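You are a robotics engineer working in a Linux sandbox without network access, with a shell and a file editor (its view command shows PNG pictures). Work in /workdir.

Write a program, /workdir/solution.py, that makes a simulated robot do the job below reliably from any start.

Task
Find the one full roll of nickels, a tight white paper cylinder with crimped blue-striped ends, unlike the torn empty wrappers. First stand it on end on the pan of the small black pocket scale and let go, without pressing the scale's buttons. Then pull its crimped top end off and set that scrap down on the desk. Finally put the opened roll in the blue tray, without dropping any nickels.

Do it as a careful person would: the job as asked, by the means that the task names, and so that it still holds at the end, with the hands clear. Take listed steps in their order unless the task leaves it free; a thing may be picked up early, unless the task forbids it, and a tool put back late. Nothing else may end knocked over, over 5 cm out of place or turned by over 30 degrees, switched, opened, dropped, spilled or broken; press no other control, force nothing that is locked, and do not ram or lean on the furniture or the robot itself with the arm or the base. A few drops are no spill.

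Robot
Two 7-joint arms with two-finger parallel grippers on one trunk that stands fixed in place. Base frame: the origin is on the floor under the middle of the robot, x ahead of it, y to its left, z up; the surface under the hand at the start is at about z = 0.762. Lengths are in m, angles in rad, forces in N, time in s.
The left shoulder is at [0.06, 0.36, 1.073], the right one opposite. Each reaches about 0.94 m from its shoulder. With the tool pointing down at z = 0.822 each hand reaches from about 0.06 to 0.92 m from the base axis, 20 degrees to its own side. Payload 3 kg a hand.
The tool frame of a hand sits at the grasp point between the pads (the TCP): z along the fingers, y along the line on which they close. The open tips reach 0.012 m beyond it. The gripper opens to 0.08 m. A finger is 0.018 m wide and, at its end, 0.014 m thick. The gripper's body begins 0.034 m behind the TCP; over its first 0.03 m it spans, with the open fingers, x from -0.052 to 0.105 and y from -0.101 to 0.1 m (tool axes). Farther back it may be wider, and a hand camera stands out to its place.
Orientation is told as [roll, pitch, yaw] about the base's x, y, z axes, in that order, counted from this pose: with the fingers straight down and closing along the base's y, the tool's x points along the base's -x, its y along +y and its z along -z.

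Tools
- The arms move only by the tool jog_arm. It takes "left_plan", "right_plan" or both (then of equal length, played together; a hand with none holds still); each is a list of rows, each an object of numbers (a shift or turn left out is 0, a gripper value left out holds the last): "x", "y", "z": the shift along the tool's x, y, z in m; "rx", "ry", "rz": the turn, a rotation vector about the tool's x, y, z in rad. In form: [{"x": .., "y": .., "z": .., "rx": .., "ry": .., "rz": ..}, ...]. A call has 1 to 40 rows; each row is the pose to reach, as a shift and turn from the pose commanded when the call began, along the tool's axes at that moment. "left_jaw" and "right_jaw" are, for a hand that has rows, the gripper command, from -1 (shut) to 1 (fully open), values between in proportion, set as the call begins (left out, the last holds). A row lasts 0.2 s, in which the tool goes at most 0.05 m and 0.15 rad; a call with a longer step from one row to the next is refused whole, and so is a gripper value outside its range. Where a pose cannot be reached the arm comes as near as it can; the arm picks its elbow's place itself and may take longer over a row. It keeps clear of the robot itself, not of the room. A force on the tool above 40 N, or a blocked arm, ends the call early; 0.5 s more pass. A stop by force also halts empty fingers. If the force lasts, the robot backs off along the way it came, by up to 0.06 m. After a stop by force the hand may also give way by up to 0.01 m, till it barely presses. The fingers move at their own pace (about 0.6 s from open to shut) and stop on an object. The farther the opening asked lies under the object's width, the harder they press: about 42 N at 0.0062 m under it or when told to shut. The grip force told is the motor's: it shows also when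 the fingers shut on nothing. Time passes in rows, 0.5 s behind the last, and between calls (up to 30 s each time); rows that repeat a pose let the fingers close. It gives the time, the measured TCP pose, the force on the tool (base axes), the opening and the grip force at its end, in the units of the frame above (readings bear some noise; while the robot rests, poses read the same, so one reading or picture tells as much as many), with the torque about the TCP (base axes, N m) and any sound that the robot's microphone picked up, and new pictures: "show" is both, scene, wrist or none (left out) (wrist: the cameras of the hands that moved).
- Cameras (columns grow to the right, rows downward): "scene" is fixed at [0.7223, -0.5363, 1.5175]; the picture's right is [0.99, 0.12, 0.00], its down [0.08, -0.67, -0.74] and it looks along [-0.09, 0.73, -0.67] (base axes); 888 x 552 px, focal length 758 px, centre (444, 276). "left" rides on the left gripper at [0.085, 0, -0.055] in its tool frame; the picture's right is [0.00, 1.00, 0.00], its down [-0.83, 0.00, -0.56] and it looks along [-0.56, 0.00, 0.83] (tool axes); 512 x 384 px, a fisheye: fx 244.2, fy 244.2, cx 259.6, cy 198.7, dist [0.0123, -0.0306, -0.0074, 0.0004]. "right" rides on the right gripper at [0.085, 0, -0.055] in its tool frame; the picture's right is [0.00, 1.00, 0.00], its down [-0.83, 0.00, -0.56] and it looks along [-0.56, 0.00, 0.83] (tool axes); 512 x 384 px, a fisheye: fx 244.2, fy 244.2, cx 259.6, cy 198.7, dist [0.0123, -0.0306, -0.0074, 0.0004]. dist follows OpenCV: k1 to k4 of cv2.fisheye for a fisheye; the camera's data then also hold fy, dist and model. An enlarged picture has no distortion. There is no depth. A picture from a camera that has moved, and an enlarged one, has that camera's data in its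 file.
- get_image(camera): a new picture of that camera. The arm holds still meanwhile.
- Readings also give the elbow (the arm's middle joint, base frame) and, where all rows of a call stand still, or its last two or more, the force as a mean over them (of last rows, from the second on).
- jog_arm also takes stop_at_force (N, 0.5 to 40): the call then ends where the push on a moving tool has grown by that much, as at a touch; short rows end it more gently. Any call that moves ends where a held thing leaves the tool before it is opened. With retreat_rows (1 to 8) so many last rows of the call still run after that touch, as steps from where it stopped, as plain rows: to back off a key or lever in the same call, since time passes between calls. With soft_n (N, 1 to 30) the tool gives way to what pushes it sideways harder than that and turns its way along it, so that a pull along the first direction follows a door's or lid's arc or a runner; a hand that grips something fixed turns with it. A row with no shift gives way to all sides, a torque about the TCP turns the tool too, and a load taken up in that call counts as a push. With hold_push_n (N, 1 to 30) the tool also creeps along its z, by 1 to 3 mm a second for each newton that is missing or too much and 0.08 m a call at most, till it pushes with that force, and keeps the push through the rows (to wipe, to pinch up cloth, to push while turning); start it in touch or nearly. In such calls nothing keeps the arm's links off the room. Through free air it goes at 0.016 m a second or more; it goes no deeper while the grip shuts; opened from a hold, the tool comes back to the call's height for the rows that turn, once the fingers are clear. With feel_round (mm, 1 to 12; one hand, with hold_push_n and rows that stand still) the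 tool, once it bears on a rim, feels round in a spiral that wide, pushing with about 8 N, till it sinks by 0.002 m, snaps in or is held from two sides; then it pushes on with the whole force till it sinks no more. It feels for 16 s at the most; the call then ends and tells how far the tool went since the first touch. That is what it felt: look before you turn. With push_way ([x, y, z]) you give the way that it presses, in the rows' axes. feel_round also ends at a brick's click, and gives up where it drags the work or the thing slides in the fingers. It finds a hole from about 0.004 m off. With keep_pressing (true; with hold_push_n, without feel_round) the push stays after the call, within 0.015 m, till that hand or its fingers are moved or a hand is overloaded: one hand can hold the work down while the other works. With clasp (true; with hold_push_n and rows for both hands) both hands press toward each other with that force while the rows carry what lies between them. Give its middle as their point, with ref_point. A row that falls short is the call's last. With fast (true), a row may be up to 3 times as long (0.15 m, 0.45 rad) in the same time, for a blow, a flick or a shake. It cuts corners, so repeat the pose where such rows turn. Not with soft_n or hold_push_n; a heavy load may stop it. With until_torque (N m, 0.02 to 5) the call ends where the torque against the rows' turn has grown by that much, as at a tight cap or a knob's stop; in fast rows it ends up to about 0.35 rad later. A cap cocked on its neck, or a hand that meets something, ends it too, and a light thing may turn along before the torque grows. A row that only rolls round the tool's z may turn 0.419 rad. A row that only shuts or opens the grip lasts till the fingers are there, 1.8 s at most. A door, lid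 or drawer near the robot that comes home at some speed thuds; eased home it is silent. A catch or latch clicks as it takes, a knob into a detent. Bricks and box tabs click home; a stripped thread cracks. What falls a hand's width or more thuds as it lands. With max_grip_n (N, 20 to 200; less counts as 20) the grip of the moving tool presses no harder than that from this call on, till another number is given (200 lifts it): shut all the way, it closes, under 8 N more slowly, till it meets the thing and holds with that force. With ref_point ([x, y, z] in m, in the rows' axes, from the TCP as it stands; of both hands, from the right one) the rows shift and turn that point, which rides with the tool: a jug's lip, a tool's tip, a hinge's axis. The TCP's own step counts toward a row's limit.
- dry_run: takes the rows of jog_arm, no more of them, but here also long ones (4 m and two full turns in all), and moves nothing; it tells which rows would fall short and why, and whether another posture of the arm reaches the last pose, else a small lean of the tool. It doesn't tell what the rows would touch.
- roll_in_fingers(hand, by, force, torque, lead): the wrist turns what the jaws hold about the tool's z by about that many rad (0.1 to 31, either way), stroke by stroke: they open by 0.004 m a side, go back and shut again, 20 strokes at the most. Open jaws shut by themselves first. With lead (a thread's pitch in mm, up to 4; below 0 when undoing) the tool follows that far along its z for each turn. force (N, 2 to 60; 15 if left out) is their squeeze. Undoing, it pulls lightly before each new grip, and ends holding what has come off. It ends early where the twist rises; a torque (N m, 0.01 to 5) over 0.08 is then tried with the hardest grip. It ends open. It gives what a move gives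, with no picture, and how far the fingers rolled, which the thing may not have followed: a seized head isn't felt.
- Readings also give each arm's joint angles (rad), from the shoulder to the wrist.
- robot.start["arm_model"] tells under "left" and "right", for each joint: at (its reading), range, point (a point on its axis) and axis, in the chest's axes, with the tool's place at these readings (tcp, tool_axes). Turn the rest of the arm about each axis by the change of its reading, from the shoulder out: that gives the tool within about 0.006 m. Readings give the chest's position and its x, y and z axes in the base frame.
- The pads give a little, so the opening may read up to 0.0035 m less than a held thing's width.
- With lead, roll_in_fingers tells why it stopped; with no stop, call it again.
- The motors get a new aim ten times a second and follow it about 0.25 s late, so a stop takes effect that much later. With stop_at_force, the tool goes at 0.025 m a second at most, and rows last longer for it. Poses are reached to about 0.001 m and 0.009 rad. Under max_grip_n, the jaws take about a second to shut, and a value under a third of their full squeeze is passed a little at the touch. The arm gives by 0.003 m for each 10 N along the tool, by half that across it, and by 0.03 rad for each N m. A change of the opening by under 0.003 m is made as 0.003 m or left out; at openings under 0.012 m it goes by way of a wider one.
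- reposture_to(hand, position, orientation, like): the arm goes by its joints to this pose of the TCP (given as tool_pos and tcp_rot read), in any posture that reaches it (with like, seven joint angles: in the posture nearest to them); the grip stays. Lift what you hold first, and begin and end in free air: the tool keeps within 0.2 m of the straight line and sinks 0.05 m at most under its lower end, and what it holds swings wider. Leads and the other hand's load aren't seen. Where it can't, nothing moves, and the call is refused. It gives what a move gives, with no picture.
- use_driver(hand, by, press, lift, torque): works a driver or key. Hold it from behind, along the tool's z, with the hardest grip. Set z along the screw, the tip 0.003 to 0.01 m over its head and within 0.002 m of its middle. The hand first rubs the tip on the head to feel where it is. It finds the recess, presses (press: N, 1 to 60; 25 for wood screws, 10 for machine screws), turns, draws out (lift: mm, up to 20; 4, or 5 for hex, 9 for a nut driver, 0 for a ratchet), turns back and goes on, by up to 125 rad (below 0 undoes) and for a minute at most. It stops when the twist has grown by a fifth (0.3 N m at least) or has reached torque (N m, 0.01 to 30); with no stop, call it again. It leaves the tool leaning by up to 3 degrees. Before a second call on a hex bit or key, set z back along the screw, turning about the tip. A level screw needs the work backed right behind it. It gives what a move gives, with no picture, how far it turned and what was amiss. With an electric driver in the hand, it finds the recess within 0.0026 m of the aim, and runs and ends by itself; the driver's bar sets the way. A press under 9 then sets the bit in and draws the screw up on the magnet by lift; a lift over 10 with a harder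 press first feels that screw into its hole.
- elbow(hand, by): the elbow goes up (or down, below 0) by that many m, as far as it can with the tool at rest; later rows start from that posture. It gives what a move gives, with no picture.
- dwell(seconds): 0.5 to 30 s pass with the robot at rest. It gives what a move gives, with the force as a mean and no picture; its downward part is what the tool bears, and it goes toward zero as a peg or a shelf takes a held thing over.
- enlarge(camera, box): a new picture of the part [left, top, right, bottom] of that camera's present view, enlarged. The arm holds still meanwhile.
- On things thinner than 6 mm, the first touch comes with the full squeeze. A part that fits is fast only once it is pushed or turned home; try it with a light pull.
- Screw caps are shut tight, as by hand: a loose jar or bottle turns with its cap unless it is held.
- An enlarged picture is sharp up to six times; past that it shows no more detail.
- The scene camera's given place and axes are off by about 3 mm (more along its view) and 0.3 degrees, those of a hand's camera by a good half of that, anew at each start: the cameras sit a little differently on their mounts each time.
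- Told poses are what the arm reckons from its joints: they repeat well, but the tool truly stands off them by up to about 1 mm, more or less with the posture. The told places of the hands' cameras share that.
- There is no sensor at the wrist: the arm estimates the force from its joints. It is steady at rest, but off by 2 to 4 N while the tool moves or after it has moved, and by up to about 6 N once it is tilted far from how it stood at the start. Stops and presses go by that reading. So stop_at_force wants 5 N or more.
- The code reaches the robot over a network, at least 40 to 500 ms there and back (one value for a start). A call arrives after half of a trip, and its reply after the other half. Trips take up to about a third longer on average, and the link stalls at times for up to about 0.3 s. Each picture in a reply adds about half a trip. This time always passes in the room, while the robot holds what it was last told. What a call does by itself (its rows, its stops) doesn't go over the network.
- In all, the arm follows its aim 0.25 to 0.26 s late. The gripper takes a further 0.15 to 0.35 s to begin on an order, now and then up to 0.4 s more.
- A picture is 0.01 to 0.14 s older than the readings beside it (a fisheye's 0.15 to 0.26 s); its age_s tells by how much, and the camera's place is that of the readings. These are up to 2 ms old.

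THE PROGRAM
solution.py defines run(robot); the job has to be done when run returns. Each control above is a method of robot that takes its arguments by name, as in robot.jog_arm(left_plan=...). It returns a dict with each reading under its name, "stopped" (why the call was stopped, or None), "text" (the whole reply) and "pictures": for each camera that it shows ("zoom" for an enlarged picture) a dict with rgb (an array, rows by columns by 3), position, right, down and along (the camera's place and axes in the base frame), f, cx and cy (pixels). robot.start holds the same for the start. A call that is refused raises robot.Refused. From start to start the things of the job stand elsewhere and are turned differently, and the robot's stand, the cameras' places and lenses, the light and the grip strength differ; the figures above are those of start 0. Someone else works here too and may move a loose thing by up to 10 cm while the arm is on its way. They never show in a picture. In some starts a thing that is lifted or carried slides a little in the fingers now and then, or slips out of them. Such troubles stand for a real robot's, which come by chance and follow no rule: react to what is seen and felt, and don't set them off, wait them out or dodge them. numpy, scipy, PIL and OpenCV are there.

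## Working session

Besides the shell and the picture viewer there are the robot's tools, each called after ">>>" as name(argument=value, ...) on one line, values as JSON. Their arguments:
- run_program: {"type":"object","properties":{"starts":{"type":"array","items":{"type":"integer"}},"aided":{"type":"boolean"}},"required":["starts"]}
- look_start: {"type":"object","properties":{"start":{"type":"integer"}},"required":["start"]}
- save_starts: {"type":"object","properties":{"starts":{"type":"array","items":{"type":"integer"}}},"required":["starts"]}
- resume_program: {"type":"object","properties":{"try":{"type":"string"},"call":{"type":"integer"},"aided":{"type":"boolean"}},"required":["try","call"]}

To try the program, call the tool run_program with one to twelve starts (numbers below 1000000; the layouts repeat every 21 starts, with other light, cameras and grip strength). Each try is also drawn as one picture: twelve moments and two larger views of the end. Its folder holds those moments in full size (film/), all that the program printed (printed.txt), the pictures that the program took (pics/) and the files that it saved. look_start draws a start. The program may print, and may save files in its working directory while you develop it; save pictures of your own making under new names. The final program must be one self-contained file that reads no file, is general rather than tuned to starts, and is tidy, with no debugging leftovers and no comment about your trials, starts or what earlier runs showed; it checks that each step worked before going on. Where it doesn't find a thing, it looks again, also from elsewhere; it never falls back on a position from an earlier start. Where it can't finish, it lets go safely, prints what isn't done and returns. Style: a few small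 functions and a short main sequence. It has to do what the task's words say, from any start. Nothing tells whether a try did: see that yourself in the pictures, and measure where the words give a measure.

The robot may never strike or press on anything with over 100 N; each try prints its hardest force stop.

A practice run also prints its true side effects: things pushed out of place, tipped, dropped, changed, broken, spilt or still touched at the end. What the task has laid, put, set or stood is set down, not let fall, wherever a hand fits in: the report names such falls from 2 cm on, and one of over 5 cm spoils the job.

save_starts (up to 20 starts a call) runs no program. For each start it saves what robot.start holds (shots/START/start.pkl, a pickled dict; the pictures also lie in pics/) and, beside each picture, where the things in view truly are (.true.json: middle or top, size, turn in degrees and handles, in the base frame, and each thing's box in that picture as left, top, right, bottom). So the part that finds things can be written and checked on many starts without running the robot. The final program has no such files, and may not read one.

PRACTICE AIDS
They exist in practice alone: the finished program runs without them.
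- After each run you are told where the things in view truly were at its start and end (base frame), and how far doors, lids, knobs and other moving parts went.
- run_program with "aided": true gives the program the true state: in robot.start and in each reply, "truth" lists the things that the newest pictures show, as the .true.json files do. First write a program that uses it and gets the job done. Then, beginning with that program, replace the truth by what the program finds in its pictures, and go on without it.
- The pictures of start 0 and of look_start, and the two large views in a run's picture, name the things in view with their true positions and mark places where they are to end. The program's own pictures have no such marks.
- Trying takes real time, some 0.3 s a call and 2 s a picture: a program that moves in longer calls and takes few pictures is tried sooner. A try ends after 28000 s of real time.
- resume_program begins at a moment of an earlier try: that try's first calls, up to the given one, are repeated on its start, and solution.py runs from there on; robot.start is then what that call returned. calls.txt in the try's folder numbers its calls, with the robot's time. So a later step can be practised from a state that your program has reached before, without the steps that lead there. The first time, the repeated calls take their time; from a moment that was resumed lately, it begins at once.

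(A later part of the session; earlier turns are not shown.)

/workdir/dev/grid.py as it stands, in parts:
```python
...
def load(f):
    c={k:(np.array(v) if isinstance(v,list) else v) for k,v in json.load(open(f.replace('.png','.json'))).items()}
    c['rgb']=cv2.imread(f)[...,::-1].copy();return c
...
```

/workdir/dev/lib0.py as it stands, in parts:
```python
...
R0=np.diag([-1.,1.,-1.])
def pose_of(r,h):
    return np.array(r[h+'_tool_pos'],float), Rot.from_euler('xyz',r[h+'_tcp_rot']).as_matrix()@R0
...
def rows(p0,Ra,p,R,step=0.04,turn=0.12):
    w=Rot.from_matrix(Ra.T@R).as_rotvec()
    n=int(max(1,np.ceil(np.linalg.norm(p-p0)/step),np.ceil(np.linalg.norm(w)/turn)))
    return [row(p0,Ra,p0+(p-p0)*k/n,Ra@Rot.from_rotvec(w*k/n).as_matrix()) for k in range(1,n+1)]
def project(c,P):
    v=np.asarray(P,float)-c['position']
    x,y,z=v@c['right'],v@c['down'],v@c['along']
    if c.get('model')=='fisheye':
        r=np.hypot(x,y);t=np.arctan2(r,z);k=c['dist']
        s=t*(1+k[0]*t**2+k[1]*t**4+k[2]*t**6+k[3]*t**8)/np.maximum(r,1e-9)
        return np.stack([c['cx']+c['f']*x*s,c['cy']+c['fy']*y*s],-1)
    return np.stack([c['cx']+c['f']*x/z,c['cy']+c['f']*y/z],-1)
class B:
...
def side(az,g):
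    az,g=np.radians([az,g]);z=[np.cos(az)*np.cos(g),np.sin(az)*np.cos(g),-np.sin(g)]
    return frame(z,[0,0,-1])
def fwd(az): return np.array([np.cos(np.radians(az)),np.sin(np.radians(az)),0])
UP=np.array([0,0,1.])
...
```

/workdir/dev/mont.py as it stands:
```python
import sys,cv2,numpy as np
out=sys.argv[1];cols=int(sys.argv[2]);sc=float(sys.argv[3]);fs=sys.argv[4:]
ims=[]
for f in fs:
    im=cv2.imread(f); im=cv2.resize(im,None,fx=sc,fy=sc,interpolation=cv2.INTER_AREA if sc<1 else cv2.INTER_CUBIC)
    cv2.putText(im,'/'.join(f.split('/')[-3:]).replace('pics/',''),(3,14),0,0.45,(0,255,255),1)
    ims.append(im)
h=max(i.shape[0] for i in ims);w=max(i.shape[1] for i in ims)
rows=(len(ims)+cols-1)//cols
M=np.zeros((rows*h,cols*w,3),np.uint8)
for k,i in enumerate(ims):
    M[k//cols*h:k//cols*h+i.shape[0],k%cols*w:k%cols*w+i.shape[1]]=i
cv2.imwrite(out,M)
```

```bash
cd /workdir; R=runs/008_start1; ls $R/pics/*.png | xargs -n1 basename | tr '\n' ' '; python3 dev/mont.py dev/m.png 4 0.7 $(ls $R/pics/*right.png | tail -4)
```

```text
047_left.png 047_scene.png 049_right.png 051_right.png 052_right.png 053_right.png 055_right.png 
```

View /workdir/dev/m.png

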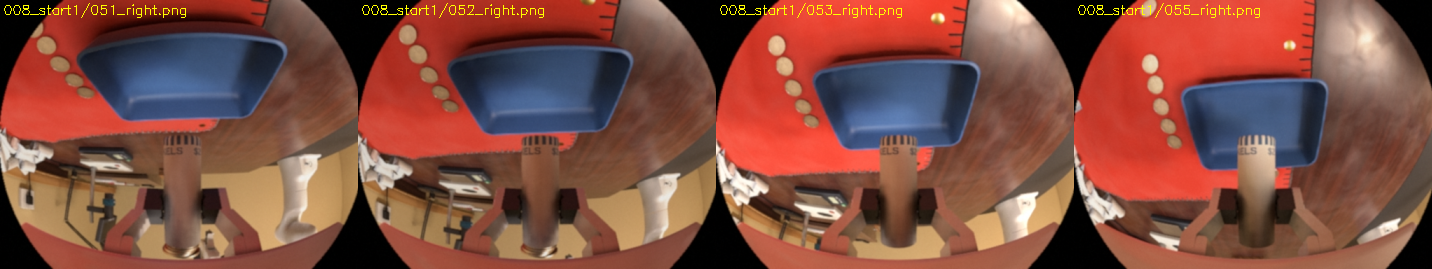

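```bash
cd /workdir; df -h . | tail -1; ls runs/005_start1/pics | head -8; python3 - <<'E'
import pickle,numpy as np,json
for s in range(0,40,4):
    st=pickle.load(open(f'shots/{s}/start.pkl','rb'));P=st['pictures']
    print(s,[(c,P[c]['f'],P[c]['rgb'].shape,P[c].get('model')) for c in P],np.round(np.array(P['right']['position'])-st['right_tool_pos'],3),P['right']['along'],st['chest position'])
for s in range(40):
    T=json.load(open(f'shots/{s}/pics/000_scene.true.json'))['things']
    print(s,[t.get('box') for t in T if t['name']=='nickel roll'],end='; ')
E
cat > dev/aided.py <<'E'
DESK=0.762
LOG=[]
def log(b,tag,r):
    for cam,p in r['pictures'].items():
        q=dict(p);q['rgb']=cv2.imencode('.png',p['rgb'])[1]
        LOG.append(dict(tag=tag,cam=cam,pic=q,truth=r.get('truth'),left=pose_of(b.last,'left'),right=pose_of(b.last,'right')))
    T={t['name']:t for t in r.get('truth',[])}
    b.T.update(T)
    print(tag,[(n[:6],T[n].get('centre') or T[n].get('top'),T[n].get('tilt')) for n in('nickel roll','crimped wrapper end','coin tray','scale pan') if n in T],[l for l in r['text'].split('\n') if l.startswith('heard')])
def go(b,h,p,R=None,jaw=None,step=0.035,turn=0.1,hold=0,**k):
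    p0,Ra=b.cmd[h];R=Ra if R is None else R;p=np.array(p,float)
    rs=rows(p0,Ra,p,R,step,turn);rs+=[rs[-1]]*hold
    if jaw is not None:k[h+'_jaw']=jaw
    b.last=b.r.jog_arm(**{h+'_plan':rs},**k)
    b.cmd[h]=(p,R);pm,Rm=pose_of(b.last,h)
    if b.last['stopped'] or np.linalg.norm(pm-p)>0.006:
        b.cmd[h]=(pm,Rm);print('  !!',h,p,pm-p,b.last['stopped'])
    hd=[l for l in b.last['text'].split('\n') if l.startswith('heard')]
    if hd:print('  ',hd)
    if b.last[h+'_grip_force']>5: print('   gap',h,b.last[h+'_finger_gap'],b.last[h+'_grip_force'],b.last['time'])
    return b.last
def look(b,tag,cam):
    r=b.r.get_image(camera=cam);log(b,tag,r);b.pic[cam]=r['pictures'][cam]
def zoom(b,tag,cam,P,rad):
    c=dict(b.pic[cam])
    if cam!='scene':
        p,R=pose_of(b.last,cam);c.update(position=p+R@[0.085,0,-0.055],right=R[:,1],down=R@[-0.827,0,-0.562],along=R@[-0.562,0,0.827])
    u,v=project(c,P);half=c['f']*np.arctan(rad/np.linalg.norm(P-c['position']));H,W=c['rgb'].shape[:2]
    box=[int(max(0,u-half)),int(max(0,v-half)),int(min(W,u+half)),int(min(H,v+half))]
    if box[2]-box[0]<10 or box[3]-box[1]<10:return
    r=b.r.enlarge(camera=cam,box=box);log(b,tag+':'+cam,r)
def roll(b):return np.array(b.T['nickel roll']['centre'])
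def pan(b):
    t=b.T['scale pan'];return np.r_[(t.get('top') or t['centre'])[:2],0.779]
def azi(p):return np.degrees(np.arctan2(p[1]+0.36,p[0]-0.06))
def take(b,tag,g,hgt,z0):
    for back in (0.13,0.06):
        c=roll(b);az=azi(c);R=side(az,g);G=np.r_[c[:2],z0+hgt]-0.005*fwd(az)
        go(b,'right',G-back*R[:,2],R,jaw=0.5)
        zoom(b,tag+'_pre%d'%(back*100),'right',c,0.06)
    c=roll(b);G=np.r_[c[:2],z0+hgt]-0.005*fwd(az)
    go(b,'right',G,R,step=0.015)
    zoom(b,tag+'_around','right',c,0.055)
    go(b,'right',G,R,jaw=-1,hold=5)
    go(b,'right',G+0.04*UP,R,step=0.015)
    zoom(b,tag+'_lifted','right',roll(b)+0.04*UP,0.055)
def place(b,tag,P,R):
    p,Ra=b.cmd['right'];off=Ra.T@(roll(b)-p)
    G=P+0.0395*UP-R@off
    go(b,'right',G+0.04*UP,R,step=0.015,turn=0.06)
    zoom(b,tag+'_above','right',P+0.08*UP,0.055)
    return G
def lower(b,tag,P,R):
    p,Ra=b.cmd['right'];off=Ra.T@(roll(b)-p)
    G=P+0.0395*UP-R@off
    go(b,'right',G+0.005*UP,R,step=0.008)
    go(b,'right',G-0.008*UP,R,step=0.001,stop_at_force=5)
    p=b.cmd['right'][0]
    go(b,'right',p,R,jaw=0.4,hold=5)
    go(b,'right',p-0.06*R[:,2],R,step=0.012)
    zoom(b,tag+'_stands','right',P+0.04*UP,0.06)
def job(robot,b):
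    log(b,'start',robot.start)
    go(b,'right',[0.55,-0.2,1.03],R0);go(b,'left',[0.55,0.17,1.03],R0)
    for c in('scene','left','right'):look(b,'survey',c)
    zoom(b,'far','right',roll(b),0.08);zoom(b,'far','left',roll(b),0.08);zoom(b,'far','scene',roll(b),0.08)
    zoom(b,'scale','left',pan(b),0.12)
    go(b,'left',[0.45,0.33,1.03],R0)
    take(b,'mat',50,0.053,DESK)
    P=pan(b);R=side(azi(P),50)
    place(b,'pan',P,R);look(b,'pan_above','right');look(b,'pan_above','left');lower(b,'pan',pan(b),R)
    take(b,'pan',43,0.044,0.778)
    M=np.array([0.55,0.0,0.83]);R=side(90,43)
    go(b,'right',M+0.044*UP-0.005*fwd(90),R,step=0.02,turn=0.08)
    zoom(b,'meet','right',M+0.04*UP,0.055)
    L=side(-90,43);cap=lambda:np.array(b.T['crimped wrapper end']['centre'])
    go(b,'left',M+0.11*UP+0.07*fwd(90),L,jaw=0.2);zoom(b,'meet','left',M+0.04*UP,0.06)
    gl=cap()+0.0095*UP+0.004*fwd(90)
    go(b,'left',gl+0.03*fwd(90),L,step=0.015);zoom(b,'meet2','left',M+0.04*UP,0.055)
    go(b,'left',gl,L,step=0.005,stop_at_force=8)
    go(b,'left',gl,L,jaw=-1,hold=5);print(b.last['left_wrist_force'],b.last['right_wrist_force'])
    go(b,'left',gl+0.024*UP,L,step=0.001,stop_at_force=22)
    go(b,'left',gl+0.024*UP+0.04*fwd(90),L,step=0.01);zoom(b,'pulled','left',M+0.07*UP,0.06)
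    zoom(b,'pulled','right',M+0.04*UP,0.055)
    L=side(-90,60);s=np.array([0.50,pan(b)[1]+0.03,DESK])
    go(b,'left',s+0.10*UP,L,step=0.025);look(b,'scrap_above','left')
    go(b,'left',s+0.025*UP,L,step=0.02)
    go(b,'left',s+0.012*UP,L,step=0.001,stop_at_force=5)
    p=b.cmd['left'][0]
    go(b,'left',p,L,jaw=0.2,hold=5)
    go(b,'left',p-0.06*L[:,2],L,step=0.015);zoom(b,'scrap','left',s,0.04)
    go(b,'left',[0.50,0.25,1.03],R0);look(b,'tray','left');look(b,'tray','scene');look(b,'tray','right')
    t=lambda:np.r_[b.T['coin tray']['centre'][:2],0.767]
    place(b,'tray',t(),R);look(b,'tray_above','right');lower(b,'tray',t(),R)
    go(b,'right',b.cmd['right'][0]+0.1*UP);zoom(b,'end','scene',roll(b),0.07)
def run(robot):
    b=B(robot);b.T={};b.pic=dict(robot.start['pictures'])
    try:job(robot,b)
    finally:pickle.dump(LOG,open('log.pkl','wb'))
E
cat dev/lib0.py dev/aided.py > solution.py
```

```text
/dev/vda        252G  1.6G   80G   2% /
000_left.json
000_left.png
000_right.json
000_right.png
000_scene.json
000_scene.png
002_right.json
002_right.png
0 [('scene', 758.3, (552, 888, 3), None), ('right', 244.2, (384, 512, 3), 'fisheye'), ('left', 244.2, (384, 512, 3), 'fisheye')] [-0.086 -0.001  0.055] [ 0.5621  0.001  -0.8271] [-0.0, 0.0, 1.073]
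4 [('scene', 712.2, (552, 888, 3), None), ('right', 244.2, (384, 512, 3), 'fisheye'), ('left', 244.2, (384, 512, 3), 'fisheye')] [-0.085  0.     0.055] [ 0.5619 -0.0009 -0.8271] [-0.0001, -0.0001, 1.0729]
8 [('scene', 758.3, (552, 888, 3), None), ('right', 244.2, (384, 512, 3), 'fisheye'), ('left', 244.2, (384, 512, 3), 'fisheye')] [-0.086 -0.     0.055] [ 0.5639 -0.0011 -0.8258] [-0.0003, -0.0, 1.0732]
12 [('scene', 723.8, (552, 888, 3), None), ('right', 244.2, (384, 512, 3), 'fisheye'), ('left', 244.2, (384, 512, 3), 'fisheye')] [-0.086  0.     0.055] [ 0.5628 -0.     -0.8266] [-0.0, -0.0001, 1.0731]
16 [('scene', 717.9, (552, 888, 3), None), ('right', 244.2, (384, 512, 3), 'fisheye'), ('left', 244.2, (384, 512, 3), 'fisheye')] [-0.085  0.001  0.055] [ 0.5613 -0.001  -0.8276] [0.0, -0.0001, 1.073]
20 [('scene', 716.7, (552, 888, 3), None), ('right', 244.2, (384, 512, 3), 'fisheye'), ('left', 244.2, (384, 512, 3), 'fisheye')] [-0.085 -0.001  0.055] [ 5.612e-01 -6.000e-04 -8.276e-01] [-0.0001, -0.0, 1.073]
24 [('scene', 731.0, (552, 888, 3), None), ('right', 244.2, (384, 512, 3), 'fisheye'), ('left', 244.2, (384, 512, 3), 'fisheye')] [-0.085 -0.001  0.055] [ 5.619e-01 -2.000e-04 -8.272e-01] [0.0001, -0.0001, 1.0731]
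28 [('scene', 758.3, (552, 888, 3), None), ('right', 244.2, (384, 512, 3), 'fisheye'), ('left', 244.2, (384, 512, 3), 'fisheye')] [-0.085 -0.001  0.055] [ 0.562   0.001  -0.8272] [-0.0, -0.0001, 1.073]
32 [('scene', 758.3, (552, 888, 3), None), ('right', 244.2, (384, 512, 3), 'fisheye'), ('left', 244.2, (384, 512, 3), 'fisheye')] [-0.086  0.     0.054] [ 5.619e-01 -8.000e-04 -8.272e-01] [-0.0001, -0.0, 1.073]
36 [('scene', 758.3, (552, 888, 3), None), ('right', 244.2, (384, 512, 3), 'fisheye'), ('left', 244.2, (384, 512, 3), 'fisheye')] [-0.085  0.     0.055] [ 5.621e-01  3.000e-04 -8.271e-01] [-0.0, -0.0, 1.0728]
0 [[617, 454, 653, 509]]; 1 [[261, 423, 295, 471]]; 2 [[613, 469, 649, 525]]; 3 [[258, 361, 291, 418]]; 4 [[550, 470, 581, 512]]; 5 [[606, 437, 642, 489]]; 6 [[597, 467, 635, 528]]; 7 [[242, 315, 276, 361]]; 8 [[582, 416, 606, 458]]; 9 [[426, 480, 444, 505]]; 10 [[600, 452, 637, 509]]; 11 [[558, 470, 590, 525]]; 12 [[572, 479, 607, 536]]; 13 [[234, 295, 268, 346]]; 14 [[404, 480, 424, 505]]; 15 [[263, 304, 292, 359]]; 16 [[582, 469, 617, 530]]; 17 [[549, 475, 581, 524]]; 18 [[273, 408, 305, 450]]; 19 [[280, 358, 310, 396]]; 20 [[212, 293, 243, 353]]; 21 [[452, 479, 470, 506]]; 22 [[284, 361, 315, 403]]; 23 [[279, 349, 309, 387]]; 24 [[577, 473, 610, 507]]; 25 [[279, 328, 306, 369]]; 26 [[430, 476, 448, 504]]; 27 [[601, 411, 635, 479]]; 28 [[614, 407, 650, 475]]; 29 [[392, 480, 414, 506]]; 30 [[600, 385, 624, 434]]; 31 [[567, 471, 602, 530]]; 32 [[579, 457, 614, 508]]; 33 [[470, 473, 489, 499]]; 34 [[649, 436, 690, 496]]; 35 [[294, 398, 324, 439]]; 36 [[545, 403, 567, 450]]; 37 [[670, 326, 705, 386]]; 38 [[636, 441, 674, 509]]; 39 [[609, 335, 642, 390]]; 
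```

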